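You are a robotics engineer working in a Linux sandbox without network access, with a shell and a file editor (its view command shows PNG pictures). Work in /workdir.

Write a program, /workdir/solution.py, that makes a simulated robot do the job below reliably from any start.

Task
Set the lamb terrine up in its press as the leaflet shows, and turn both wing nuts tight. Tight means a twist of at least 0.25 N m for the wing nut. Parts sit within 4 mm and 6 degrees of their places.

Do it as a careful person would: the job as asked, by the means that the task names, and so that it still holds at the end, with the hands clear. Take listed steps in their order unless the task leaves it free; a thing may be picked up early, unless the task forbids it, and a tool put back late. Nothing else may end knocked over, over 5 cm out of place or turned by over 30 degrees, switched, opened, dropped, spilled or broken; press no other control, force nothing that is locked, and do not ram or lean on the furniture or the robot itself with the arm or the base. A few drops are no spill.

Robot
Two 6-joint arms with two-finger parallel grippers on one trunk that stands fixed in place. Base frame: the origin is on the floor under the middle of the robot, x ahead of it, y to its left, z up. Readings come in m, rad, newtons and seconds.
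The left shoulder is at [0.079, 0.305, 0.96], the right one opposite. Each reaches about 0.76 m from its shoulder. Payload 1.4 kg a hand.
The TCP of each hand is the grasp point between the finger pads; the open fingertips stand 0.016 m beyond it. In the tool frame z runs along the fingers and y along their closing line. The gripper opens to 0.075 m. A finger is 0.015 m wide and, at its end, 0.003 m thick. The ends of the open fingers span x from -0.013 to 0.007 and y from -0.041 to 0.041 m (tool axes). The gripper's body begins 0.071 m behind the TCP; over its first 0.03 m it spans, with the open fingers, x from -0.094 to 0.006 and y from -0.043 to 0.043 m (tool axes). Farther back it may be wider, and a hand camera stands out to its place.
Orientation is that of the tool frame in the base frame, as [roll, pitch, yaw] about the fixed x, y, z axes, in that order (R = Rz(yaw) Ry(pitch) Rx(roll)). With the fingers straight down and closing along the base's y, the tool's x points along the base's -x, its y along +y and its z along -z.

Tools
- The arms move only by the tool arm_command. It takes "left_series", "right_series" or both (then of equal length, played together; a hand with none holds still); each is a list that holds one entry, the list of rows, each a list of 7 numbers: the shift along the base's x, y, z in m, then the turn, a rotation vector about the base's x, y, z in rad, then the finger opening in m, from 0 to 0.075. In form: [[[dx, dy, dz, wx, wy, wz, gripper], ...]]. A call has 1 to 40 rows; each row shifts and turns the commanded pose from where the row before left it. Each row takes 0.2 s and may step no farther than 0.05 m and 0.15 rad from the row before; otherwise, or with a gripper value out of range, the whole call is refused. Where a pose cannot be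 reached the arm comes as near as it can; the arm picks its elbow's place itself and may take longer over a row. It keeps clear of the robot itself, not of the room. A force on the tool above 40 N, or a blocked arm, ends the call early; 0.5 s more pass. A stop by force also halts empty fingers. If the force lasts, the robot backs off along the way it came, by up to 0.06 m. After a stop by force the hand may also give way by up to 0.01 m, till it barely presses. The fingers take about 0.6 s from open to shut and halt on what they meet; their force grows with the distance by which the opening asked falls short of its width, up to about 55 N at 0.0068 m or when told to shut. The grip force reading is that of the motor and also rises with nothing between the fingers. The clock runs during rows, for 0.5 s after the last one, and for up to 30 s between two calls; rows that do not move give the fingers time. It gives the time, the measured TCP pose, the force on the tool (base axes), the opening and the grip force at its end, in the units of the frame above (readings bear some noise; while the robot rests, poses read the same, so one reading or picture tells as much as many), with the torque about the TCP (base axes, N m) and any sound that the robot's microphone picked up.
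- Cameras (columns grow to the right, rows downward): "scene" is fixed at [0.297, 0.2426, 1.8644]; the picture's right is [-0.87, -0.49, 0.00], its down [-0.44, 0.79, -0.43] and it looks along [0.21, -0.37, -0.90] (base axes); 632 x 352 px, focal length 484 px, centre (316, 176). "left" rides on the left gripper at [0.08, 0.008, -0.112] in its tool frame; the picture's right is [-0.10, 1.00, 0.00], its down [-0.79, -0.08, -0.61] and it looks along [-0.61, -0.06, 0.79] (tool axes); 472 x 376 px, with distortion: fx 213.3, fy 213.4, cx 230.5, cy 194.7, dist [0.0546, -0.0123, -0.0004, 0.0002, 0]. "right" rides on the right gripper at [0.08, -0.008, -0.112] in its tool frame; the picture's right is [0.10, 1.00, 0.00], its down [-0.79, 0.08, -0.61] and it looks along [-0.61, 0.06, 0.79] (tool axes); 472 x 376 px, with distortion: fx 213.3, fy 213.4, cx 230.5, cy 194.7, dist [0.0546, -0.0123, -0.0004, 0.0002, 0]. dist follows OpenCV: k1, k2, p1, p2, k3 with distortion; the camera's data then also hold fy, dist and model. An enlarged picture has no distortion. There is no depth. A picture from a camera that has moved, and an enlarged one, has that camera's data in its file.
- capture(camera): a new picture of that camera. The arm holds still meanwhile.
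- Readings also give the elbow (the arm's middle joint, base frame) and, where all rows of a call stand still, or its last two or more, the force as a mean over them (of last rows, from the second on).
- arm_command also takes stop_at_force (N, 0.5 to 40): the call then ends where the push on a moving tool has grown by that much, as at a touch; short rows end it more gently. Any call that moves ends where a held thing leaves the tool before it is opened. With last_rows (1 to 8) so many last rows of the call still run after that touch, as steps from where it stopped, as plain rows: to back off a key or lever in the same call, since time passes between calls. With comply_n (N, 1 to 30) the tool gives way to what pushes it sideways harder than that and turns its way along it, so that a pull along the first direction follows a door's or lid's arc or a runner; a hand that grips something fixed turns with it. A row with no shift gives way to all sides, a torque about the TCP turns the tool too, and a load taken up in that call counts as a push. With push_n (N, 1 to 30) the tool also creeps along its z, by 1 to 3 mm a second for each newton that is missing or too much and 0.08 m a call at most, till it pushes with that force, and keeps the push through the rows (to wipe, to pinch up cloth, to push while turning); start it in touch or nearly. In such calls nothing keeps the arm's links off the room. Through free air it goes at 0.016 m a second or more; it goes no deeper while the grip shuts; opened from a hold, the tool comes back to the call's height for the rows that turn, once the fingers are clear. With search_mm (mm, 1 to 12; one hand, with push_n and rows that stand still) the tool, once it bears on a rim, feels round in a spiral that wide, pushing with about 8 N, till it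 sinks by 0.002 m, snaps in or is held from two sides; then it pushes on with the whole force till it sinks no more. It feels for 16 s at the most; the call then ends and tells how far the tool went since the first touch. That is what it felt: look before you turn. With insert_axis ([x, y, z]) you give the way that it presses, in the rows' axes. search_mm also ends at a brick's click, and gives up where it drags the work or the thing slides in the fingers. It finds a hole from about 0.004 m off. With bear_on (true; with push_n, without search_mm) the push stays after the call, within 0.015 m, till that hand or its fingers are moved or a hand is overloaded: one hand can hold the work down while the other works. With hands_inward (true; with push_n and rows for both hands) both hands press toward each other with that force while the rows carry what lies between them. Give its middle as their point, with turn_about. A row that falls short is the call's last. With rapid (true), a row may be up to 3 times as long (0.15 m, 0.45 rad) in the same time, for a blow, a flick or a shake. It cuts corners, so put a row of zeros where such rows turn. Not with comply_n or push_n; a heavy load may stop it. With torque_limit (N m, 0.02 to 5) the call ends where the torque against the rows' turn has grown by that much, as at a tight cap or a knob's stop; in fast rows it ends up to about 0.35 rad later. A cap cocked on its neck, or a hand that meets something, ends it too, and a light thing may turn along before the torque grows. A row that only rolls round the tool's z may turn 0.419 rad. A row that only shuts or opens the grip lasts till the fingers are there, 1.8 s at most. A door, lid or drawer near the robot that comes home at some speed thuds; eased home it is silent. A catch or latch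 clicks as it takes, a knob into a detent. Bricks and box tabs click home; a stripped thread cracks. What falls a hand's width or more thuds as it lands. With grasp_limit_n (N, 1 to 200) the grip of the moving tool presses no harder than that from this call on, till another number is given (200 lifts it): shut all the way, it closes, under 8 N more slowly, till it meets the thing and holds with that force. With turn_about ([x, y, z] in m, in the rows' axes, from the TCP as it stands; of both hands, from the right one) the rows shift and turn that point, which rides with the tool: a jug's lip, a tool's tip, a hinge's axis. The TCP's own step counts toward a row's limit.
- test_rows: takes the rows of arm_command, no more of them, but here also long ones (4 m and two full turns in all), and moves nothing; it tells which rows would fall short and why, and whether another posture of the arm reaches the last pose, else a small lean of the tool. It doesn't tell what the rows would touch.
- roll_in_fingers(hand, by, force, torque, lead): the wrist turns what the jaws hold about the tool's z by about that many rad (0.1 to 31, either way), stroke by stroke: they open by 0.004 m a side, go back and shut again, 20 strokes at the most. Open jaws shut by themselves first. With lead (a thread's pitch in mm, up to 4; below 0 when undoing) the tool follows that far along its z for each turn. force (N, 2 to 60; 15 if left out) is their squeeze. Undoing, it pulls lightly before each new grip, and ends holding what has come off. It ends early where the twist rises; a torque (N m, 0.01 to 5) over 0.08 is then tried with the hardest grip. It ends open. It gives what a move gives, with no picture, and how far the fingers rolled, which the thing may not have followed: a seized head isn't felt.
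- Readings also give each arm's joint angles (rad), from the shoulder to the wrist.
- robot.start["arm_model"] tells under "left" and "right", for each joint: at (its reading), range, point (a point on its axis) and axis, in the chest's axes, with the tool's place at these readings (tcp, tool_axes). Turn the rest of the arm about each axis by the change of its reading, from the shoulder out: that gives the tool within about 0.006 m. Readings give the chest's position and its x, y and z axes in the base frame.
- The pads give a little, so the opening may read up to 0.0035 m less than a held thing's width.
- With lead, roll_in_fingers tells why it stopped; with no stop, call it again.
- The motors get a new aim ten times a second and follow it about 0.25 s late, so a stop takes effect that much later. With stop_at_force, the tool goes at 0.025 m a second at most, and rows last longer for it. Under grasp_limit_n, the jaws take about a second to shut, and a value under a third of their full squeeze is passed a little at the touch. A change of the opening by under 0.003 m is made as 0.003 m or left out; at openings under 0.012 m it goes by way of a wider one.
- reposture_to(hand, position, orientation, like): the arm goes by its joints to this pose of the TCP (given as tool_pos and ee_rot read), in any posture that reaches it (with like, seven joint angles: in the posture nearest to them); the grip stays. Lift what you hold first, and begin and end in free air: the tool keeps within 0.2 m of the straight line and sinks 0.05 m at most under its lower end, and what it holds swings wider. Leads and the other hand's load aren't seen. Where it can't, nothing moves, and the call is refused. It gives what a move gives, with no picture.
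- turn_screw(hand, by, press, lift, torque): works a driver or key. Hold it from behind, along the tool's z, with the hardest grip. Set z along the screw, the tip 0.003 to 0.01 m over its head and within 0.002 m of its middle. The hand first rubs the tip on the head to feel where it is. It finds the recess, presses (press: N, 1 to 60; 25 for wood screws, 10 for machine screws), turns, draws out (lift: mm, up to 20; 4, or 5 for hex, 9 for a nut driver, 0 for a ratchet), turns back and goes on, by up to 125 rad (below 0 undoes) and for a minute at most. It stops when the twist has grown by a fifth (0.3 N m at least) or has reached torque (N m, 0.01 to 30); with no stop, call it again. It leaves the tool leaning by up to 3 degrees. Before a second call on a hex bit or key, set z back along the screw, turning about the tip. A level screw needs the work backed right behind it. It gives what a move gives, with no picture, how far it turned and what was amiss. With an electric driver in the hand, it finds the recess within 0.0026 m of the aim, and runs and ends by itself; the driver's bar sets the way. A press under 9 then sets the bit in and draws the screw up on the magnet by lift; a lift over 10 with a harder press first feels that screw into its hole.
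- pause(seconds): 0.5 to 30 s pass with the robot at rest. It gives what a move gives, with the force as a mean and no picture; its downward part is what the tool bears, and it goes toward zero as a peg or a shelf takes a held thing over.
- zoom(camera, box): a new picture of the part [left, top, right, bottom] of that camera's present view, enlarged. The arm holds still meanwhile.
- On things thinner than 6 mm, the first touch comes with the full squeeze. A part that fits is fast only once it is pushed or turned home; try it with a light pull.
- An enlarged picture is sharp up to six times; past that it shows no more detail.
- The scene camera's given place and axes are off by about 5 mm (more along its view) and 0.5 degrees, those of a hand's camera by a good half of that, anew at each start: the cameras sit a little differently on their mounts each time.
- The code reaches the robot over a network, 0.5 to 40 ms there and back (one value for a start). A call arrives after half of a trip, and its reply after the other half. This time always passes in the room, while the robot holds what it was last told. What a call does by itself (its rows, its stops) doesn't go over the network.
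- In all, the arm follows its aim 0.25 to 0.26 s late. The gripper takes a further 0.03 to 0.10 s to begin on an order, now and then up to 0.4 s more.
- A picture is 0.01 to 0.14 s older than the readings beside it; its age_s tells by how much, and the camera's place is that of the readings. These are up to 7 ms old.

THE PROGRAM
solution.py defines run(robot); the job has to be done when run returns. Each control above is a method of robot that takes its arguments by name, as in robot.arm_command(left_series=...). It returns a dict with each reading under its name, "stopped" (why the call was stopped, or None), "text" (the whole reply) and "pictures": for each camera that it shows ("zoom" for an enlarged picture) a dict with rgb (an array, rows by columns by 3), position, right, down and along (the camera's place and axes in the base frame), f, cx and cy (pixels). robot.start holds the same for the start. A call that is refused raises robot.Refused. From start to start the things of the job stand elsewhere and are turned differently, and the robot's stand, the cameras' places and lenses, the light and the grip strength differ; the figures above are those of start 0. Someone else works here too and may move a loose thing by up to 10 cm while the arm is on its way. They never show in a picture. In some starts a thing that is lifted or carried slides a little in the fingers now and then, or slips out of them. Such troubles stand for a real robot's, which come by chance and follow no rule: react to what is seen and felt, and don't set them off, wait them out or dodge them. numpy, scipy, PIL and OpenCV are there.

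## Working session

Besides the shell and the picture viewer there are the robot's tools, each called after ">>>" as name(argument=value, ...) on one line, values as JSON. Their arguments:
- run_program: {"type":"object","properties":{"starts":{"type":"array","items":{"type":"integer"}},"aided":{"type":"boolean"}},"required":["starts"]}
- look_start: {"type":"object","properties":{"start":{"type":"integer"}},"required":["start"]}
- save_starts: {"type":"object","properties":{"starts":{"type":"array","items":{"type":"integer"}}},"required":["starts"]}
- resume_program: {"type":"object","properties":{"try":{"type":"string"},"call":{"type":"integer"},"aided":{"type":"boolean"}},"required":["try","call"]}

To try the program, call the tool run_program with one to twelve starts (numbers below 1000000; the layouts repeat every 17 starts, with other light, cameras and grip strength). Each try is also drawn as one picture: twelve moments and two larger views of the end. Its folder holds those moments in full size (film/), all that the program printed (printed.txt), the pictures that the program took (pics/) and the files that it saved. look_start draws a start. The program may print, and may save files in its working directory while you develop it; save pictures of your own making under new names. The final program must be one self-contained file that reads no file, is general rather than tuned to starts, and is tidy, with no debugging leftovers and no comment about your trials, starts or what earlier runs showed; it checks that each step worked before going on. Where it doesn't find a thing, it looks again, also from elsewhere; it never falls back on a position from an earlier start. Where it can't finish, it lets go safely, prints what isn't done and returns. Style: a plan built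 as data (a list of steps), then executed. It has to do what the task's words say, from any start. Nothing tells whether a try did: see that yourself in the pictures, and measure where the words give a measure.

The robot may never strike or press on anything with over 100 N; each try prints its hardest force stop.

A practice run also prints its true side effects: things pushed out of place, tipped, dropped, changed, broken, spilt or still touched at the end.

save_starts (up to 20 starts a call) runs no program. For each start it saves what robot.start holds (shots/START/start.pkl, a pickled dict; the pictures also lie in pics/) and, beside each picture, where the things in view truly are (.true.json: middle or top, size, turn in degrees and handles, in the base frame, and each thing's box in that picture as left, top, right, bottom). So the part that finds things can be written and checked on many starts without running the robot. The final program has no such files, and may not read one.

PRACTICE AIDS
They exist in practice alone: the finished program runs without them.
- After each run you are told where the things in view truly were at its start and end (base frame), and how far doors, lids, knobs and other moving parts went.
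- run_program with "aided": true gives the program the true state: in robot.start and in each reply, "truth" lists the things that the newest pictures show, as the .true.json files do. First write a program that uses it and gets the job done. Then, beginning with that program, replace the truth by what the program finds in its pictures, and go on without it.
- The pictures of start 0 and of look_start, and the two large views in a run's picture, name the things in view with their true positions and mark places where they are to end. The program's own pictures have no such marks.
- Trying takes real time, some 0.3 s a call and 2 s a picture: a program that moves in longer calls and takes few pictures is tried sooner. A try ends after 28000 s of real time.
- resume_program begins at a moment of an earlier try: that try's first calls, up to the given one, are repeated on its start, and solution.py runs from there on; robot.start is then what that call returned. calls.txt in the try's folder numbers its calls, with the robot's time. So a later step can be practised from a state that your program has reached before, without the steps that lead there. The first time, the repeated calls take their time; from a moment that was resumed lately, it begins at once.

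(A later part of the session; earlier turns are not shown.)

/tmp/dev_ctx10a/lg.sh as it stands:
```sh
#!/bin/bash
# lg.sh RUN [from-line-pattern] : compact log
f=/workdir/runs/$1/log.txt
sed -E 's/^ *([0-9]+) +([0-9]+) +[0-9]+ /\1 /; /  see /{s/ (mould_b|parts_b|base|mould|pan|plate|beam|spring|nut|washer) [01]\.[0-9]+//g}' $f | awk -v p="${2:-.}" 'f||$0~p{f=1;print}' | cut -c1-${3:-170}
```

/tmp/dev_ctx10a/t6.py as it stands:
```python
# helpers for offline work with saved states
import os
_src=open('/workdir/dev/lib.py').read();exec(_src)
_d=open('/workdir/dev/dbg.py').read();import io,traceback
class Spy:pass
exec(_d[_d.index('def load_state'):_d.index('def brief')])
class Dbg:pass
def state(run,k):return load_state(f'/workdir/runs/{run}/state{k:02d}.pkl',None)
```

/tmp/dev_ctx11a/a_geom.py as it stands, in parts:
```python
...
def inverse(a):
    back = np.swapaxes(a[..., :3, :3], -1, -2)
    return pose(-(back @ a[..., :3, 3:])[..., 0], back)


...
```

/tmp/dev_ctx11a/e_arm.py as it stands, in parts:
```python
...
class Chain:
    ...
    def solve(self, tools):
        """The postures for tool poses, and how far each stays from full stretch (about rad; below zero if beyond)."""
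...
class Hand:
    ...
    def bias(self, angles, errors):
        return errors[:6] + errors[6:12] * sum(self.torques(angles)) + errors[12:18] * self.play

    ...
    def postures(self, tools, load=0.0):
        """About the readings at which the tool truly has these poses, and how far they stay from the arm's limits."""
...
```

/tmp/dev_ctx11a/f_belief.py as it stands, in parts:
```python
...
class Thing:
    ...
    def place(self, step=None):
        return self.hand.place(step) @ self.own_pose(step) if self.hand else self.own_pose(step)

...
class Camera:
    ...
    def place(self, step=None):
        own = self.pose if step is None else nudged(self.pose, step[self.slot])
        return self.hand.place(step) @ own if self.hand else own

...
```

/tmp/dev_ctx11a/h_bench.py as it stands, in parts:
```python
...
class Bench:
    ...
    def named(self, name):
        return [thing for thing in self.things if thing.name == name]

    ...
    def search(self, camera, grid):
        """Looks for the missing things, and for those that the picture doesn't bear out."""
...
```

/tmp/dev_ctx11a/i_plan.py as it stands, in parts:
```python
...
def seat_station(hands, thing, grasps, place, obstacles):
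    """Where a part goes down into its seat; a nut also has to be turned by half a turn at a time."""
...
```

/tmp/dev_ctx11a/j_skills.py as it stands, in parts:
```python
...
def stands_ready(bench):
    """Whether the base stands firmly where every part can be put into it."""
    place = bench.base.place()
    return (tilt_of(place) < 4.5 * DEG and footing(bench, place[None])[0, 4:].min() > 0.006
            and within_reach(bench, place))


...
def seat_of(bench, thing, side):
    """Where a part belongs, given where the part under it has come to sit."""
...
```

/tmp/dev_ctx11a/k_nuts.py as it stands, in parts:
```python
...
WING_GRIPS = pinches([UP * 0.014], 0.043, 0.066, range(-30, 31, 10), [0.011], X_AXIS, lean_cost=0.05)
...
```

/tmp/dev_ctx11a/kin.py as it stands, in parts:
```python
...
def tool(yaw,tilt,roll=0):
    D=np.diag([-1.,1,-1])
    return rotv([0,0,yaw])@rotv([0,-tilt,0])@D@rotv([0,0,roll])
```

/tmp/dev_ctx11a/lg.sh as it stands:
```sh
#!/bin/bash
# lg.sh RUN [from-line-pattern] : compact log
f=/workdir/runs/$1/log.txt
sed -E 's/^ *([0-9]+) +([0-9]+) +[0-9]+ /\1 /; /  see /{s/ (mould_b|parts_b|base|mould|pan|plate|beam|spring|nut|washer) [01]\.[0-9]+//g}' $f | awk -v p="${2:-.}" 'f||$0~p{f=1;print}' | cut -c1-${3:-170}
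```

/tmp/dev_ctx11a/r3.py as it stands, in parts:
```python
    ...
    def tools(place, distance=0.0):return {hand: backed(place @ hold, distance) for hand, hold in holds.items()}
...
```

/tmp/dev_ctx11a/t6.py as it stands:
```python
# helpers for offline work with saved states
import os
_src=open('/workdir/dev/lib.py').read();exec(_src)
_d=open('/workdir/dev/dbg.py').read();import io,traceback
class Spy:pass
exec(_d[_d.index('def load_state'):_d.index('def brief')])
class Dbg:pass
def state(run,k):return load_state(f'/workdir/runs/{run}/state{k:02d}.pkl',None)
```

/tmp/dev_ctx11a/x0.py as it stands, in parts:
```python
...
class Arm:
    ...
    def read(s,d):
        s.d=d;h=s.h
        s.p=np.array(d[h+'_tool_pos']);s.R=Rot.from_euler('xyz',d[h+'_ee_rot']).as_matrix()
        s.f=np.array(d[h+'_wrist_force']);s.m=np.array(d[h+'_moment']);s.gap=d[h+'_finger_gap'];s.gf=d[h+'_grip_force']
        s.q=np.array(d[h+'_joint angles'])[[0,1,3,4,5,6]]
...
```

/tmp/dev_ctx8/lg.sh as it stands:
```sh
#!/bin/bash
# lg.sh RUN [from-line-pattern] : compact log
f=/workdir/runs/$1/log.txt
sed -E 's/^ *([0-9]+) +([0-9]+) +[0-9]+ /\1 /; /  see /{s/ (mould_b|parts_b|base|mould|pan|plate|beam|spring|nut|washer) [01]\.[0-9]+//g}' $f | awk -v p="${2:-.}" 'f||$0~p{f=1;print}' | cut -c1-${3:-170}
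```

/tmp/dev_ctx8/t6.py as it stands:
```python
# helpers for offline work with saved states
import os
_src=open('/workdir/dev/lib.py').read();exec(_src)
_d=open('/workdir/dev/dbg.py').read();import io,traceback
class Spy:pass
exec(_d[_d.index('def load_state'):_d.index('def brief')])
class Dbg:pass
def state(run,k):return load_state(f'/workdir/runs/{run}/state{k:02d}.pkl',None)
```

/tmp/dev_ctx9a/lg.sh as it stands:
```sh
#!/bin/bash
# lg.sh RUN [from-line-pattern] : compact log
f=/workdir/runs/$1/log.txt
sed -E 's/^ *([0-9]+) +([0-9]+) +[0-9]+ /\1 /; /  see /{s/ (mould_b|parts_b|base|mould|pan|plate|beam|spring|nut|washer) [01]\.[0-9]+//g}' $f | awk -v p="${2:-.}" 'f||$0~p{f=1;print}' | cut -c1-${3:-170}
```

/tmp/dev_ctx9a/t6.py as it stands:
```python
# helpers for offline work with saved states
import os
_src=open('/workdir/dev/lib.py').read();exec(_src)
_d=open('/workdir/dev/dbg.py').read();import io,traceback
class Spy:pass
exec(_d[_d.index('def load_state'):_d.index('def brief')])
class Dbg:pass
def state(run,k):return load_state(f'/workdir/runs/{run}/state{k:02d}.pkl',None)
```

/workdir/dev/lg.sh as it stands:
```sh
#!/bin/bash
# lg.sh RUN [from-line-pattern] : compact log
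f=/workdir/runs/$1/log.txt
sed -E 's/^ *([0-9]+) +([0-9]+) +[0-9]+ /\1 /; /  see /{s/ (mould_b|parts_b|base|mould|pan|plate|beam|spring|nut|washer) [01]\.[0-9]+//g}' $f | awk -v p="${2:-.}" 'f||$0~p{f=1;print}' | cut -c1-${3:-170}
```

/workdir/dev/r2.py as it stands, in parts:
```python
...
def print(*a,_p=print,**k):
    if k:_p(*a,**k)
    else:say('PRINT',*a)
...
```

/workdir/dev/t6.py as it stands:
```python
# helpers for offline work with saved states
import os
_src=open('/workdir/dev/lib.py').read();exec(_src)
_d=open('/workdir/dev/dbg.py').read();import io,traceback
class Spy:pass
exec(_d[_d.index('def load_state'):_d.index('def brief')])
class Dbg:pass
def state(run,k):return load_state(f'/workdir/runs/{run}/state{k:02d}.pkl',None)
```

```bash
cd /workdir/dev; cat e_arm.py; cat f_belief.py
```

```text
# ---------------------------------------------------------------- arms

def spins(axis, angles):
    """Rotation matrices about one coordinate axis, for an array of angles."""
    i, j = (axis + 1) % 3, (axis + 2) % 3
    out = np.zeros(np.shape(angles) + (3, 3))
    out[..., axis, axis] = 1
    out[..., i, i] = out[..., j, j] = np.cos(angles)
    out[..., j, i] = np.sin(angles)
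    out[..., i, j] = -out[..., j, i]
    return out


class Chain:
    """One arm's kinematics. Angles count from the posture with the arm ahead and the fingers straight down."""
    JOINTS = [0, 1, 3, 4, 5, 6]
    AXES = [2, 1, 1, 1, 0, 2]
    REFERENCE = np.array([0, 0, 1, 1, 1, 0]) * np.pi / 2

    def __init__(self, model, chest):
        at, limits, points, axes = (np.array(model[key])[self.JOINTS] for key in ("at", "range", "point", "axis"))
        moved, places, signs = pose(chest), [], []
        for point, axis, angle, k in zip(points, unit(axes), self.REFERENCE - at, self.AXES):
            places.append(apply(moved, point))
            signs.append(np.sign(moved[k, :3] @ axis))
            moved = moved @ pose(point, turn(axis * angle)) @ pose(-point)
        wrist = np.array([places[5][0], places[0][1], places[4][2]])
        self.limits = np.sort((limits - self.REFERENCE[:, None]) * np.array(signs)[:, None], 1)
        self.foot = places[0]
        self.links = np.diff([*places[:4], wrist, wrist, apply(moved, model["tcp"])], axis=0) * [1, 0, 1]
        self.down = np.diag([-1.0, 1.0, -1.0])
        self.slants = np.arctan2(self.links[1:3, 0], self.links[1:3, 2])
        self.straight = self.slants[0] - self.slants[1]

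    def frames(self, angles):
        """For postures, the tool's pose and each joint's place and axis."""
        angles = np.asarray(angles, float)
        rotation, place, places, axes = np.eye(3), self.foot + np.zeros(angles.shape[:-1] + (3,)), [], []
        for k, axis in enumerate(self.AXES):
            rotation = rotation @ spins(axis, angles[..., k])
            places.append(place)
            axes.append(rotation[..., axis])
            place = place + rotation @ self.links[k]
        return pose(place, rotation @ self.down), np.stack(places, -2), np.stack(axes, -2)

    def tool(self, angles):
        return self.frames(angles)[0]

    def solve(self, tools):
        """The postures for tool poses, and how far each stays from full stretch (about rad; below zero if beyond)."""
        rotation = tools[..., :3, :3] @ self.down
        wrist = tools[..., :3, 3] - rotation @ self.links[5] - self.foot
        heading = np.arctan2(wrist[..., 1], wrist[..., 0])
        local = spins(2, -heading) @ rotation
        pitch = np.arctan2(local[..., 0, 2], local[..., 2, 2])
        side = np.arcsin(np.clip(-local[..., 1, 2], -1, 1))
        roll = np.arctan2(local[..., 1, 0], local[..., 1, 1])
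        span = (spins(2, -heading) @ wrist[..., None])[..., 0] - spins(1, pitch) @ self.links[3] - self.links[0]
        upper, fore = np.linalg.norm(self.links[1:3], axis=1)
        length = np.maximum(np.linalg.norm(span, axis=-1), 1e-6)
        bend = np.arccos(np.clip((length ** 2 - upper ** 2 - fore ** 2) / (2 * upper * fore), -1, 1))
        slope = np.arctan2(span[..., 0], span[..., 2]) - np.arctan2(fore * np.sin(bend), upper + fore * np.cos(bend))
        shoulder, elbow = slope - self.slants[0], bend + self.straight
        angles = np.stack([heading, shoulder, elbow, wrap(pitch - shoulder - elbow), side, roll], -1)
        return angles, 5 * (upper + fore - length)

    def margin(self, angles):
        return np.minimum(angles - self.limits[:, 0], self.limits[:, 1] - angles).min(-1)

    def within_limits(self, angles):
        """The postures with no joint at its end; the tool keeps its point and gives up some of its lean."""
        point = self.tool(angles)[:, :3, 3]
        for _ in range(3):
            angles = np.clip(angles, *(self.limits + [0.015, -0.015]).T)
            tool, places, axes = self.frames(angles)
            levers = np.cross(axes, tool[:, None, :3, 3] - places)[:, :3]
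            angles[:, :3] += ((point - tool[:, :3, 3])[:, None] @ np.linalg.pinv(levers, 0.03))[:, 0]
        return angles


class Trunk:
    """The trunk, which stands a little off its reported pose. Its place takes reported poses to true ones."""

    def __init__(self, start, belief):
        self.chest, self.error = np.array(start["chest position"]), np.zeros(6)
        belief.add(self, spread_of((8, 8, 4), (1, 1, 1.5)))

    def place(self, step=None):
        return nudged(np.eye(4), self.error + (0 if step is None else step[self.slot]), self.chest)

    def twists(self):
        return self.belief.rows(self, twist_about(self.chest))

    def correct(self, step):
        self.error = self.error + step[self.slot]


class Hand:
    """One arm: what it reads, what it was last told, and how far its readings are believed to be off.

    Its errors are, for each joint, an offset, a flex under gravity and a play, and a small wander of the tool."""
    STIFFNESS = np.array([80, 80, 80, 10, 10, 10])
    WANDER = spread_of(1.0, 0.25)

    def __init__(self, name, start, trunk, belief):
        self.name, self.side, self.trunk = name, 1 if name == "left" else -1, trunk
        self.chain = Chain(start["arm_model"][name], trunk.chest)
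        self.errors, self.play, self.trim, self.load = np.zeros(24), np.zeros(6), np.zeros(6), 0.0
        self.errors[6:12] = np.array([0, 0.5, 0.3, 7, 4, 0]) * 1e-3
        belief.add(self, np.r_[np.array([30, 25, 20, 45, 30, 30, 0, 1.2, 1.2, 3.5, 5, 3, *[2.5] * 6]) * 1e-3, self.WANDER])
        self.noted = np.zeros(6)
        self.note(start)
        self.aim, self.opening, self.held = self.angles, WIDE_OPEN, None
        self.camera = Camera(name, start["pictures"][name], belief, self)
        self.rest = pose((0.09, self.side * 0.52, 1.0), turn(UP * self.side * 1.43) @ self.chain.down)

    def note(self, reply, way=()):
        """Takes in the readings of a reply, after a move by way of these postures."""
        self.gap, self.joints = reply[self.name + "_finger_gap"], reply[self.name + "_joint angles"]
        self.set_reading(pose(reply[self.name + "_tool_pos"],
                              Rotation.from_euler("xyz", reply[self.name + "_ee_rot"]).as_matrix()))
        changes = np.diff([self.noted, *way, self.angles], axis=0)
        for change in changes:
            self.play = np.clip(self.play + change / 0.01, -1, 1)
        self.wander(np.exp(-0.02 - np.linalg.norm(changes, axis=1).sum() / 0.4))
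        self.noted = self.angles

    def holds(self, width):
        """Whether the fingers have shut on something of this width."""
        return -0.0035 < self.gap - width < 0.002 + 0.04 * width and self.gap > EMPTY

    def set_reading(self, read):
        self.read, self.angles = read, self.chain.solve(read)[0]

    def wander(self, kept):
        """Forgets all but this share of the tool's wander."""
        self.errors[18:] *= kept
        self.belief.redefine(self, self.belief.rows(self, np.diag(np.r_[np.ones(18), np.full(6, kept)])))
        self.loosen(np.sqrt(1 - kept ** 2))

    def loosen(self, times):
        """Allows for so many times the usual wander."""
        self.belief.loosen(self.belief.rows(self, np.eye(24)[18:]).T * self.WANDER * times)

    def torques(self, angles, load=None):
        """The torques of gravity at the joints: of the arm's own weight, and of its load."""
        tool, places, axes = self.chain.frames(angles)
        load = self.load if load is None else load
        joint = np.moveaxis(places, -2, 0)
        weights = [(0.9, (joint[1] + joint[2]) / 2, 1), (0.9, (joint[2] + joint[3]) / 2, 2), (0.4, joint[3], 2),
                   (0.4, joint[5], 4), (0.9, tool[..., :3, :] @ [-0.03, 0, -0.12, 1], 5), (load, tool[..., :3, 3], 5)]
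        lever = np.cross(-9.81 * UP, axes)
        torques = [mass * np.sum((point[..., None, :] - places) * lever, -1) * (np.arange(6) <= last)
                   for mass, point, last in weights]
        return sum(torques[:-1]), torques[-1]

    def bias(self, angles, errors):
        return errors[:6] + errors[6:12] * sum(self.torques(angles)) + errors[12:18] * self.play

    def tool_at(self, angles, step=None):
        """Where the tool truly is at these readings."""
        errors = self.errors if step is None else self.errors + step[self.slot]
        tool = self.trunk.place(step) @ self.chain.tool(angles + self.bias(angles, errors))
        return pose(tool[..., :3, 3] + errors[18:21], turn(errors[21:]) @ tool[..., :3, :3])

    def place(self, step=None):
        return self.tool_at(self.angles, step)

    def twists(self):
        tool, places, axes = self.chain.frames(self.angles + self.bias(self.angles, self.errors))
        joints = np.c_[np.cross(places, axes), axes].T
        return self.trunk.twists() + self.belief.rows(self, np.c_[
            joints, joints * sum(self.torques(self.angles)), joints * self.play, twist_about(tool[:3, 3])])

    def correct(self, step):
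        self.errors = self.errors + step[self.slot]

    def postures(self, tools, load=0.0):
        """About the readings at which the tool truly has these poses, and how far they stay from the arm's limits."""
        true, stretch = self.chain.solve(inverse(self.trunk.place()) @ tools)
        angles = true - self.bias(self.angles, self.errors)
        margin = np.minimum(stretch, self.chain.margin(angles))
        if load > 0.15:
            aims = angles - self.torques(angles, load)[1] / self.STIFFNESS
            margin = np.minimum(margin, 0.025 + np.minimum(self.chain.margin(aims), aims[..., 2] - self.chain.straight))
        return angles, margin

    def exact(self, tools):
        """The readings at which the tool truly has these poses."""
        angles = first = self.postures(tools)[0]
        for _ in range(3):
            angles = angles + first - self.postures(self.tool_at(angles))[0]
        return angles

    def detour(self, angles, offset):
        """The postures on a straight way by this offset, and as far toward the shoulder as it takes to reach there."""
        tool = self.chain.tool(angles)
        offsets = offset + np.arange(0, 0.3, 0.01)[:, None] * unit((self.chain.foot - tool[:3, 3]) * [1, 1, 0])
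        offset = offsets[np.argmax(self.chain.solve(shifted(tool, offsets))[1] > 0.08)] * offset.any()
        postures = self.chain.solve(shifted(tool, np.linspace(ORIGIN, offset, int(np.linalg.norm(offset) / 0.012) + 2)))[0]
        return np.clip(postures, *(self.chain.limits + [0.03, -0.03]).T)

    def aims(self, postures, loads=None):
        """What the arm is to be told so that it comes to these postures in spite of its load and its friction."""
        return postures - self.torques(postures, loads)[1] / self.STIFFNESS + self.trim

    def told(self):
        """The posture that the present aim stands for."""
        posture = self.angles
        for _ in range(4):
            posture = posture + self.aim - self.aims(posture)
        return posture

    def rows(self, aims, openings):
        """The rows from the present aim through these aims."""
        tools = self.chain.tool(np.vstack([self.aim, aims]))
        return np.c_[[difference(b, a) for a, b in zip(tools, tools[1:])], np.broadcast_to(openings, len(aims))]

    def arm_shape(self):
        """The forearm and the upper arm, roughly, in the base frame."""
        shape, joints = Shape(1), self.chain.frames(self.angles)[1]
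        for ends in (joints[1:3], joints[2:4]):
            shape.solid([end + 0.06 * sign * axis for end in ends for sign in (1, -1) for axis in np.eye(3)])
        return shape.finish(0.03)


def line(a, b, step, step_turn=0.1):
    """Poses from a, which is left out, straight to b."""
    change = difference(b, a)
    count = int(max(np.linalg.norm(change[:3]) / step, np.linalg.norm(change[3:]) / step_turn)) + 1
    return np.array([nudged(a, change * (k + 1) / count) for k in range(count)])

# ---------------------------------------------------------------- what the robot believes

# The support at which a view counts at all, shows a thing that is expected, finds one, and leaves no doubt.
SUPPORTED, SEEN, FOUND, SURE = 0.27, 0.38, 0.5, 0.7


class Belief:
    """One Gaussian estimate over the cameras' mounts, the arms' errors and the poses of all things.

    A member has a slot in the state. Its place(step) is its pose after a step of the state, its twists() the
    derivative of that pose, and its correct(step) takes the step for good."""

    def __init__(self):
        self.covariance = np.zeros((0, 0))
        self.members = []
        self.random = np.random.default_rng(0)

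    def add(self, member, spread):
        member.belief, member.slot = self, slice(len(self.covariance), len(self.covariance) + len(spread))
        self.covariance = block_diag(self.covariance, np.diag(np.square(spread)))
        self.members.append(member)

    def rows(self, member, block):
        out = np.zeros((len(block), len(self.covariance)))
        out[:, member.slot] = block
        return out

    def correct(self, step):
        for member in self.members:
            member.correct(step)

    def loosen(self, columns):
        """Adds noise; each column is one independent cause of it."""
        self.covariance += columns @ columns.T

    def redefine(self, member, rows):
        """The member's error becomes these rows times the state's error."""
        change = np.eye(len(self.covariance))
        change[member.slot] = rows
        self.covariance = change @ self.covariance @ change.T

    def tie(self, rows, misses, spread):
        """Takes in that the rows times the state's error are these misses, unless that is too unlikely."""
        weights = np.linalg.inv(rows @ self.covariance @ rows.T + np.diag(np.square(spread)))
        if misses @ weights @ misses < 20:
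            gain = self.covariance @ rows.T @ weights
            self.covariance -= gain @ rows @ self.covariance
            self.correct(gain @ misses)

    def doubt(self, thing, eye):
        """The standard deviation of a thing's place as an eye sees it, in its worst direction."""
        rows = np.linalg.solve(twist_about(thing.centre()), thing.twists() - eye.twists())[:3]
        return np.sqrt(np.linalg.eigvalsh(rows @ self.covariance @ rows.T)[-1])

    def observe(self, view, eye, things, covers, wanted=()):
        """Fits the things to a view, leaving out those that it doesn't bear out. Returns each one's support."""
        size = len(self.covariance)
        root = np.linalg.cholesky((self.covariance + self.covariance.T) / 2 + 1e-14 * np.eye(size))
        back = inverse(eye.place())
        things, supports = list(things), {}
        while things:
            slacks = [thing.slack(eye.place()[:3, 3]) for thing in things]
            twists = []
            for k, thing in enumerate(things):
                own = np.zeros((6, 6 * len(things)))
                own[:, 6 * k:6 * k + 6] = twist_about(thing.centre()) @ slacks[k]
                twists.append(twist_about(back[:3, 3], back[:3, :3]) @ np.c_[(thing.twists() - eye.twists()) @ root, own])

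            def places(whitened):
                step, own_steps = root @ whitened[:size], map(np.dot, slacks, whitened[size:].reshape(-1, 6))
                camera = inverse(eye.place(step))
                return [camera @ nudged(t.place(step), own, t.centre(step)) for t, own in zip(things, own_steps)]

            whitened, information, contours = fit_edges(view, [t.shape for t in things], places, twists, covers, self.random)
            seen = {thing: thing.support(contour, place) for thing, contour, place in zip(things, contours, places(whitened))
                    if len(contour.index) >= 8}
            supports.update(seen)
            doubtful = [thing for thing in seen if seen[thing] < SUPPORTED]
            if not doubtful:
                self.covariance = root @ np.linalg.inv(information)[:size, :size] @ root.T
                self.correct(root @ whitened[:size])
                break
            doubtful = [thing for thing in doubtful if thing not in wanted] or doubtful
            things = [thing for thing in seen if thing not in doubtful]
        return supports


class Thing:
    """A thing of the job. Its pose is kept in the base frame, or in the tool frame of the hand that holds it."""

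    def __init__(self, name, kind, belief):
        self.name, self.kind, self.shape = name, kind, kind.shape
        self.pose = self.hand = self.grasp = self.seat = None
        # How well it showed when it was found; 1 once a hand's camera has borne it out.
        self.merit, self.inspected, self.wound = 0.0, False, 0.0
        belief.add(self, np.zeros(6))

    def own_pose(self, step):
        return self.pose if step is None else nudged(self.pose, step[self.slot], apply(self.pose, self.shape.middle))

    def place(self, step=None):
        return self.hand.place(step) @ self.own_pose(step) if self.hand else self.own_pose(step)

    def centre(self, step=None):
        return apply(self.place(step), self.shape.middle)

    def own_twists(self):
        return twist_about(self.centre(), self.hand.place()[:3, :3] if self.hand else np.eye(3))

    def twists(self):
        return self.belief.rows(self, self.own_twists()) + (self.hand.twists() if self.hand else 0)

    def correct(self, step):
        if self.pose is not None:
            self.pose = self.own_pose(step)

    def loosen(self, spread, about=None):
        """Allows for a chance move: a shift, and a turn about the thing's middle or another of its points."""
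        lever = ORIGIN if about is None else self.pose[:3, :3] @ (about - self.shape.middle)
        self.belief.loosen(self.belief.rows(self, (twist_about(lever) * spread).T).T)

    def set(self, place, spread, eye=None):
        """Forgets where the thing was: it is at this place, as seen by this eye."""
        self.hand, self.pose, self.inspected = None, place, False
        self.belief.redefine(self, np.linalg.solve(self.own_twists(), eye.twists()) if eye else 0)
        self.loosen(spread)

    def grip(self, hand, grasp):
        """The fingers have shut on the thing and brought it midway between them; square too, unless they stand wide."""
        own = inverse(hand.place()) @ self.place()
        pinch, closing = apply(own, grasp.point), own[:3, :3] @ grasp.tool[:3, 1]
        askew = not self.kind.small and hand.gap > grasp.width + MM
        self.pose = nudged(own, np.r_[-pinch * Y_AXIS, turn_vector(align(closing, Y_AXIS)) * (0.2 if askew else 1)], pinch)
        self.hand, self.grasp, hand.held = hand, grasp, self
        self.belief.redefine(self, 0)
        self.loosen(spread_of((1.5, 0.3, 1.5), 2.5 if self.kind.small else 3.5 if askew else (2, 3, 1)), grasp.point)

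    def hold(self):
        """The grasp as it is now."""
        return Grasp(inverse(self.pose), self.grasp.point, self.grasp.width, self.grasp.opening, 0.0)

    def release(self):
        """The thing stays where the hand has brought it."""
        place, twists = self.place(), self.twists()
        self.hand.held, self.hand.load = None, 0.0
        self.hand, self.pose = None, place
        self.belief.redefine(self, np.linalg.solve(self.own_twists(), twists))

    def slack(self, eye):
        """The ways in which the thing may seem off in one view alone, as no model of a shape is exact."""
        ray, axis = unit(self.centre() - eye), self.place()[:3, 2]
        across = unit(np.cross(ray, axis))
        return block_diag(*(np.c_[first, across, np.cross(first, across)] for first in (ray, axis))) * self.kind.slack

    def support(self, contour, place):
        return self.kind.support(contour, place)


class Fingers:
    """A hand's own fingers, as something for its camera to see."""

    def __init__(self, hand):
        self.shape, self.place, self.twists = gripper_shape(round(hand.gap / MM, 1), False), hand.place, hand.twists

    def centre(self, step=None):
        return self.place(step)[:3, 3]

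    def slack(self, eye):
        return np.diag(spread_of(0.15, 0.05))

    def support(self, contour, place):
        return contour.support()


class Camera:
    """A camera that is fixed in the room or rides on a hand, some way off its reported pose."""

    def __init__(self, name, picture, belief, hand=None):
        self.name, self.hand = name, hand
        self.lens = picture
        self.pose = self.mount = inverse(hand.read) @ camera_pose(picture) if hand else camera_pose(picture)
        self.cast = np.zeros(2)
        belief.add(self, spread_of(2.5, 0.35) if hand else spread_of(7, 0.5))

    def place(self, step=None):
        own = self.pose if step is None else nudged(self.pose, step[self.slot])
        return self.hand.place(step) @ own if self.hand else own

    def twists(self):
        axes = self.hand.place()[:3, :3] if self.hand else np.eye(3)
        return self.belief.rows(self, twist_about(self.place()[:3, 3], axes)) + (self.hand.twists() if self.hand else 0)

    def correct(self, step):
        self.pose = nudged(self.pose, step[self.slot])

    def pixels(self, points):
        """Where the points lie in this camera's plain picture."""
        points = apply(inverse(self.place()), points)
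        flat = np.clip(points[:, :2] / np.maximum(points[:, 2:], 0.02), -1.5, 1.5)
        first, second = (0, 0) if self.lens.get("dist") is None else self.lens["dist"][:2]
        square = np.sum(flat ** 2, 1, keepdims=True)
        return flat * (1 + first * square + second * square ** 2) * self.lens["f"] + [self.lens["cx"], self.lens["cy"]]

    def box(self, points):
        """The box to enlarge so as to show these points."""
        size = np.array(self.lens["rgb"].shape[1::-1])
        pixels = np.clip(self.pixels(points), 0, size)
        half = size / 2 * np.clip(np.max(np.ptp(pixels, axis=0) / size), 1 / 6, 1)
        middle = np.clip((pixels.min(0) + pixels.max(0)) / 2, half, size - half)
        return [int(round(edge)) for edge in np.r_[middle - half, middle + half]]
```

```bash
cd /workdir/dev; export OMP_NUM_THREADS=1 OPENBLAS_NUM_THREADS=1
cat > t8.py <<'E'
exec(open('/workdir/dev/t6.py').read())
def lean(T):return np.degrees(np.arccos(-T[2,2]))
b=state('026_start35',99)[0];t=[t for t in b.named('nut') if not t.seat][0];h=b.hands[1]
print('limits',np.degrees(h.chain.limits).round().T,'\nerr',np.degrees(h.errors[:6]),h.errors[6:12]*1e3,'trunk',h.trunk.error[:3]*1e3,np.degrees(h.trunk.error[3:]),h.chain.foot)
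print('bias',np.degrees(h.bias(h.angles,h.errors)))
g=seat_station([h],t,t.kind.grasps,seat_of(b,t,-1),[])
best=[]
for gi,G in enumerate(t.kind.grasps):
  if abs(G.tool[2,2])>.8:
    T=np.array([o@g.tools[:,gi]@i for o,i in g.moves]);A,M=h.postures(T);v=M.min(0).argmax();k=M[:,v].argmin()
    best.append((M[k,v],gi,v,lean(g.tools[v,gi]),k,np.degrees(A[k,v]).round(),h.chain.solve(inverse(h.trunk.place())@T[k,v])[1]))
for r in sorted(best,key=lambda r:-r[0])[:6]:print(r)
r=max(best,key=lambda r:r[0]);T=np.array([o@g.tools[r[2],r[1]]@i for o,i in g.moves]);A,M=h.postures(T);print(np.c_[np.degrees(A).round(),M.round(3)])
print(seat_station([h],t,WING_GRIPS,seat_of(b,t,-1),[]).best())
for k in (1,2,3):
    bb=state('026_start35',k)[0];print(k,stands_ready(bb),np.degrees(bb.hands[1].errors[:6]))
E
python t8.py
```

```text
limits [[-148.  -88.  -88. -178.  -88. -118.]
 [ 173.  118.   85.   -2.   88.  118.]] 
err [ 1.399 -0.046 -0.645 -4.083  0.655  1.111] [0.    0.832 0.63  7.85  3.907 0.026] trunk [-7.425 -0.825 -1.296] [ 0.148 -0.657 -0.524] [ 0.06  -0.3    0.919]
bias [ 1.505  0.187 -0.462 -4.166  0.642  1.067]
(np.float64(0.03350733450399718), 48, np.int64(12), np.float64(10.039820824258532), np.int64(0), array([ 41.,  38., -31.,  -4.,  10.,  80.]), np.float64(0.19619111269066125))
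(np.float64(0.03350733450399718), 57, np.int64(30), np.float64(10.039820824258532), np.int64(0), array([ 41.,  38., -31.,  -4.,  10.,  80.]), np.float64(0.19619111269066125))
(np.float64(0.02669002625943323), 50, np.int64(12), np.float64(10.039820824258532), np.int64(0), array([ 41.,  38., -31.,  -4.,  10.,  80.]), np.float64(0.19229972893963554))
(np.float64(0.02669002625943323), 59, np.int64(30), np.float64(10.039820824258532), np.int64(0), array([ 41.,  38., -31.,  -4.,  10.,  80.]), np.float64(0.19229972893963554))
(np.float64(-0.03284049623902513), 44, np.int64(12), np.float64(20.03877138303026), np.int64(4), array([  42.,   41.,  -31.,   -0.,  -20., -103.]), np.float64(0.1921043836449357))
(np.float64(-0.03284049623902513), 61, np.int64(30), np.float64(20.03877138303026), np.int64(4), array([  42.,   41.,  -31.,   -0.,  -20., -103.]), np.float64(0.1921043836449357))
[[ 41.     38.    -31.     -4.     10.     80.      0.034]
 [ 41.     38.    -28.     -6.     10.     80.      0.071]
 [ 41.     38.    -26.     -8.     10.     80.      0.108]
 [ 41.     38.    -24.    -10.     10.     80.      0.143]
 [ 38.     38.    -27.     -4.    -10.    -98.      0.042]
 [ 38.     38.    -22.     -9.    -10.    -98.      0.123]
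 [ 41.     38.    -27.     -6.     10.     86.      0.075]
 [ 41.     38.    -22.    -11.     10.     86.      0.156]
 [ 39.     38.    -26.    -16.     -2.     -8.      0.239]
 [ 39.     37.    -21.    -21.     -2.     -8.      0.286]
 [ 40.     38.    -26.    -14.      6.     35.      0.213]
 [ 40.     37.    -21.    -19.      6.     35.      0.284]
 [ 38.     38.    -26.    -12.     -8.    -52.      0.18 ]
 [ 38.     38.    -22.    -17.     -8.    -52.      0.26 ]]
(np.int64(0), np.int64(4))
1 True [ 1.314 -0.445 -0.051 -4.019  0.606  1.02 ]
2 True [ 1.308 -0.425 -0.059 -4.029  0.616  1.011]
3 True [ 1.37  -0.264 -0.328 -3.99   0.585  0.992]
```

```bash
cd /workdir/dev; cat > /tmp/s1.py <<'E'
import glob,re,sys
for d in sorted(glob.glob('/workdir/runs/02[256]_start*')):
    L=open(d+'/log.txt').read().split('\n');last=None;out=[]
    for i,l in enumerate(L):
        w=l.split()
        if len(w)<4:continue
        if w[3]=='route':
            m=re.search(r'\[(-?\d+) (-?\d+)',L[i+1]) if '->' in L[i+1] else None
            if last and m and last[0]==w[4]:
                dd=((int(m[1])-last[1])**2+(int(m[2])-last[2])**2)**.5;out.append('%s@%s reroute %.0f'%(w[4],w[0],dd))
            last=(w[4],int(m[1]),int(m[2])) if m else None
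        if w[3]=='shut':last=None
        if 'TEXT' in l and 'heard' in l:out.append('%s@%s'%(l.split('heard:')[1][:-2],w[0]))
        if 'left the' in l and 'PRINT' in l:out.append('SLIP@'+w[0])
        if "isn't where" in l:out.append('notwhere@'+w[0])
    print(d[-11:],'; '.join(out)[:300])
E
python /tmp/s1.py; head -c 1500 ../runs/026_start49/printed.txt; ls ../runs/026_start49 | grep -v -E "^(see|look|state)"
```

```text
022_start12 
022_start13 
/022_start2 
/022_start7 
/022_start8 SLIP@860; SLIP@977
/025_start0 
025_start11 notwhere@76; SLIP@155; beam@579 reroute 17
025_start16 plate@146 reroute 32; notwhere@596; notwhere@654
/025_start6 
/025_start9 SLIP@288
/026_start0 
026_start16 plate@353 reroute 43
026_start35 
026_start37 
026_start38 
026_start39 SLIP@201
026_start40 
026_start44  thud, thud@526; notwhere@568; notwhere@607
026_start48 
026_start49 
calls.txt
film
film.png
log.txt
moves.pkl
pics
printed.txt
solution.py
```

```bash
cd /workdir/dev; cat > /tmp/s2.py <<'E'
import glob,re,sys
for d in sorted(glob.glob('/workdir/runs/%s_start*'%sys.argv[1])):
    L=open(d+'/log.txt').read().split('\n');out='';
    for i,l in enumerate(L):
        w=l.split()
        if len(w)<4:continue
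        if w[3] in('insert','start_nut'):out+=' | '+w[4][:3]+' '
        if w[3]=='rub':out+='r%s%s'%(w[5],'' if w[4]=='True' else '!')+'@'+w[6].split('(')[0].split('.')[0]+','
        if w[3]=='feel_in':
            m=re.findall(r'\((-?\d+),(-?\d+)\)',l)[-1];out+=('F' if w[4]=='True' else 'f')+('(%s,%s)'%m if max(abs(int(m[0])),abs(int(m[1])))>3 else '')
        if w[3]=='slide_down' and w[4]!='True':out+='s'
        if w[3]=='misfit' and 'let_go' in ' '.join(L[i-4:i]):out+=' m'+w[5]
    print(d[-7:],out)
E
python /tmp/s2.py 026
```

```text
_start0 
start16  | pan r1@4,F m0.5 | mou r8@4,F m2.3 | pla Fs m2.6 | bea r1@59,F m1.5 | spr F m0.6 | spr F m1.0 | was r1@12,F m0.7 | was r1@12,F m0.7 | nut F m322.3 | nut r5@10,F
start35  | pan F m1.5 | mou F m0.6 | pla F m0.9 | bea F m2.4 | spr r1@43,F(-3,-4) m0.7 | spr F m0.5 | was r7@14,r1@9,F(-5,-0) m0.6 | was F m0.7 | nut r3@12,r2@10,F m326.7
start37  | pan F m0.8 | mou F m2.1 | pla F m1.0 | bea F m0.4 | spr r1@46,F m0.9 | spr r27!@46,fr25@47,F(5,2) m0.6 | was r2@14,F m0.4 | was r13@15,F(5,-1) m2.0 | nut F m160.1 | nut r27!@10,f
start38  | pan r1@6,F m3.3 | mou r10@12,r4@8,r5@6,r27!@4,fr7@5,r27!@2,fr9@6,F m1.2 | pla F m2.2 | bea r1@59,F m1.2 | spr r4@45,r1@40,F(-4,1) m0.7 | spr F m0.6 | was F m0.7 | was r2@14,F m1.3 | nut r3@11,F m325.4 | nut r2@11,F
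start39  | pan F m1.1 | mou r5@4,r20@3,F m1.3 | pla F m1.2 | bea r1@62,r1@49,F m0.8 | spr r2@41,F m0.6 | spr F m0.4 | was r1@16,r1@13,r1@10,F m0.6 | was r6@13,F m0.6 | nut r7@11,F m327.6 | nut r2@10,F
start40  | pan F m1.1 | mou r4@3,FFF m0.7 | pla F m1.8
start44  | pan F m1.1 | mou F m0.8 | pla r1@10,F m2.9 | bea F m0.7 | spr r4@43,F m1.3 | spr r1@50,r1@47,r1@40,F(-8,20)
start48  | pan F m0.9 | mou F m1.8 | pla r8@15,r5@12,r4@10,F(-6,0)s m19.5 | pla r1@12,F m1.5 | bea r12@59,F m1.6 | spr F m0.3 | spr r13@42,F(5,-3) m0.3 | was r4@14,F m0.5 | was r19@13,F m0.4 | nut r1@14,r2@11,F(-19,1)r2@10,F m318.0 | nut r8@11,F
start49  | pan F m1.8 | mou F m0.5 | pla r3@13,F m2.9 | bea r1@59,F m1.9 | spr r1@41,F m0.1 | spr r14@46,F(-1,4) m1.1 | was r1@14,r1@10,F(-4,1) m0.8 | was F m1.0 | nut r1@10,F m300.0 | nut r5@11,F
```

```bash
cd /workdir/dev; ./lg.sh ../runs/026_start40 2>/dev/null | awk '$1>=100 && $1<=140' | cut -c1-200; echo; ./lg.sh ../runs/026_start44 2>/dev/null | awk '$1>=108 && $1<=140' | cut -c1-200; echo; ./lg.sh ../runs/026_start49 2>/dev/null | awk '$1>=135 && $1<=200' | cut -c1-200;  sed -n '116,121p' ../runs/026_start40/calls.txt | cut -c1-300
```

```text
107   see 25 scene f1302 z2.7
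107   see 26 scene f1302 z1.9
107 carry_base
110   see 27 left f376 z2.6 *base 0.76(9 3 -0|0/0)
112   see 28 right f329 z2.4 *base 0.80(10 3 -0|0/0)
114   see 29 left f340 z1.2 *base 0.89(10 3 -0|0/0)
115   see 30 right f323 z1.6 *base 0.93(10 3 -0|0/0)
118   settle 1.2 1.4 2.9 a0.3 0.7 -0.6 4.1 a0.4 > 3x > 0.1 0.4 0.9 a0.1 0.3 0.2 -0.4 a0.3
119   shut [7.4, 7.2]
119 PRINT stand the base within reach: row 1 steps farther than a row can; nothing moved
119 STATE 1 call 119
119 STEP stand the base within reach 1
119 free left
121 free right
137   see 31 scene f1302 z1.7
137   see 32 scene f1302 z1.6
137 choose_site
137    -> site [453 25 740 t0 y90] []

110   settle -1.0 -2.4 -0.0 a0.5 > 4x > -0.1 -0.7 -1.9 a0.1
111   shut [23.2]
113   see 28 right f397 z1.9 *plate 0.89(3 3 0|0/1)
113 set_down plate [617 -199 730 t0 y0]
115   settle 2.0 1.6 3.0 a0.7 > 1x > 0.7 0.4 1.8 a0.2
116   see 29 right f401 z2.0 *plate 0.90(3 2 0|0/0)
117   settle 1.1 0.3 1.5 a0.4 > 0x > 1.1 0.3 1.5 a0.4
119   bear -0.1 dz [-0.16]
119 let_go right
122   see 30 right f452 z2.1 *plate 0.91(2 2 0|1/0)
122 park nut [354 -89 747 t90 y0]
122 take nut
122 inspect nut
123 PRINT stand the base within reach: there is no clear way for the hand
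123 STATE 1 call 123
123 STEP stand the base within reach 1
123 free left
124 free right
138   see 31 scene f1340 z4.2
138   see 32 scene f1340 z2.7
138 choose_site
138    -> site [374 131 740 t0 y90] [('nut', '[353 -90 747 t90 y0]')]
138 park nut [353 -90 747 t90 y0]
138 take nut
138 inspect nut

135   see 34 left f339 z2.3 *base 0.66(7 11 -0|0/0)
137   see 35 right f360 z2.2 *base 0.77(7 11 -0|0/0)
139   see 36 left f320 z2.1 *base 0.71(7 11 -0|0/0)
140   see 37 right f330 z0.8 *base 0.87(7 11 -0|0/0)
141   settle 1.2 1.4 0.7 a0.4 0.2 -2.3 4.2 a0.5 > 1x > 0.6 0.7 0.4 a0.2 0.1 0.2 -0.5 a0.3
142   shut [7.0, 7.5]
144   bear 0.0 dz [ 0.07 -0.21]
147   see 38 left f340 z2.6 *base 0.76(5 7 0|0/0)
148   see 39 right f357 z2.8 *base 0.55(4 7 0|0/0)
161   see 40 scene f1440 z3.8
161   see 41 scene f1440 z2.3
161 PRINT stand the base within reach: the base doesn't stand well
161 STATE 1 call 161
161 STEP stand the base within reach 1
161 free left
162 free right
174   see 42 scene f1440 z1.9
174   see 43 scene f1440 z1.7
174 choose_site
174    -> site [399 33 740 t0 y92] []
185   see 44 scene f1440 z1.5
185   see 45 scene f1440 z1.4
185 carry_base
188   see 46 left f280 z2.8 *base 0.59(5 7 0|0/0)
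190   see 47 right f310 z1.9 *base 0.63(5 7 0|0/0)
192   see 48 left f314 z2.4 *base 0.69(5 7 0|0/0)
193   see 49 right f358 z2.2 *base 0.86(5 7 0|0/0)
195   settle 0.2 1.4 4.5 a0.2 0.3 -1.9 0.9 a0.2 > 2x > 0.2 -0.5 -0.2 a0.2 0.4 0.4 -0.6 a0.3
196   shut [7.5, 7.5]
198   bear 0.0 dz [ 0.1  -0.11]
116 153.7 s arm_command
117 154.6 s arm_command
118 155.6 s arm_command
119 156.9 s arm_command
120 158.0 s arm_command
121 159.8 s arm_command
```

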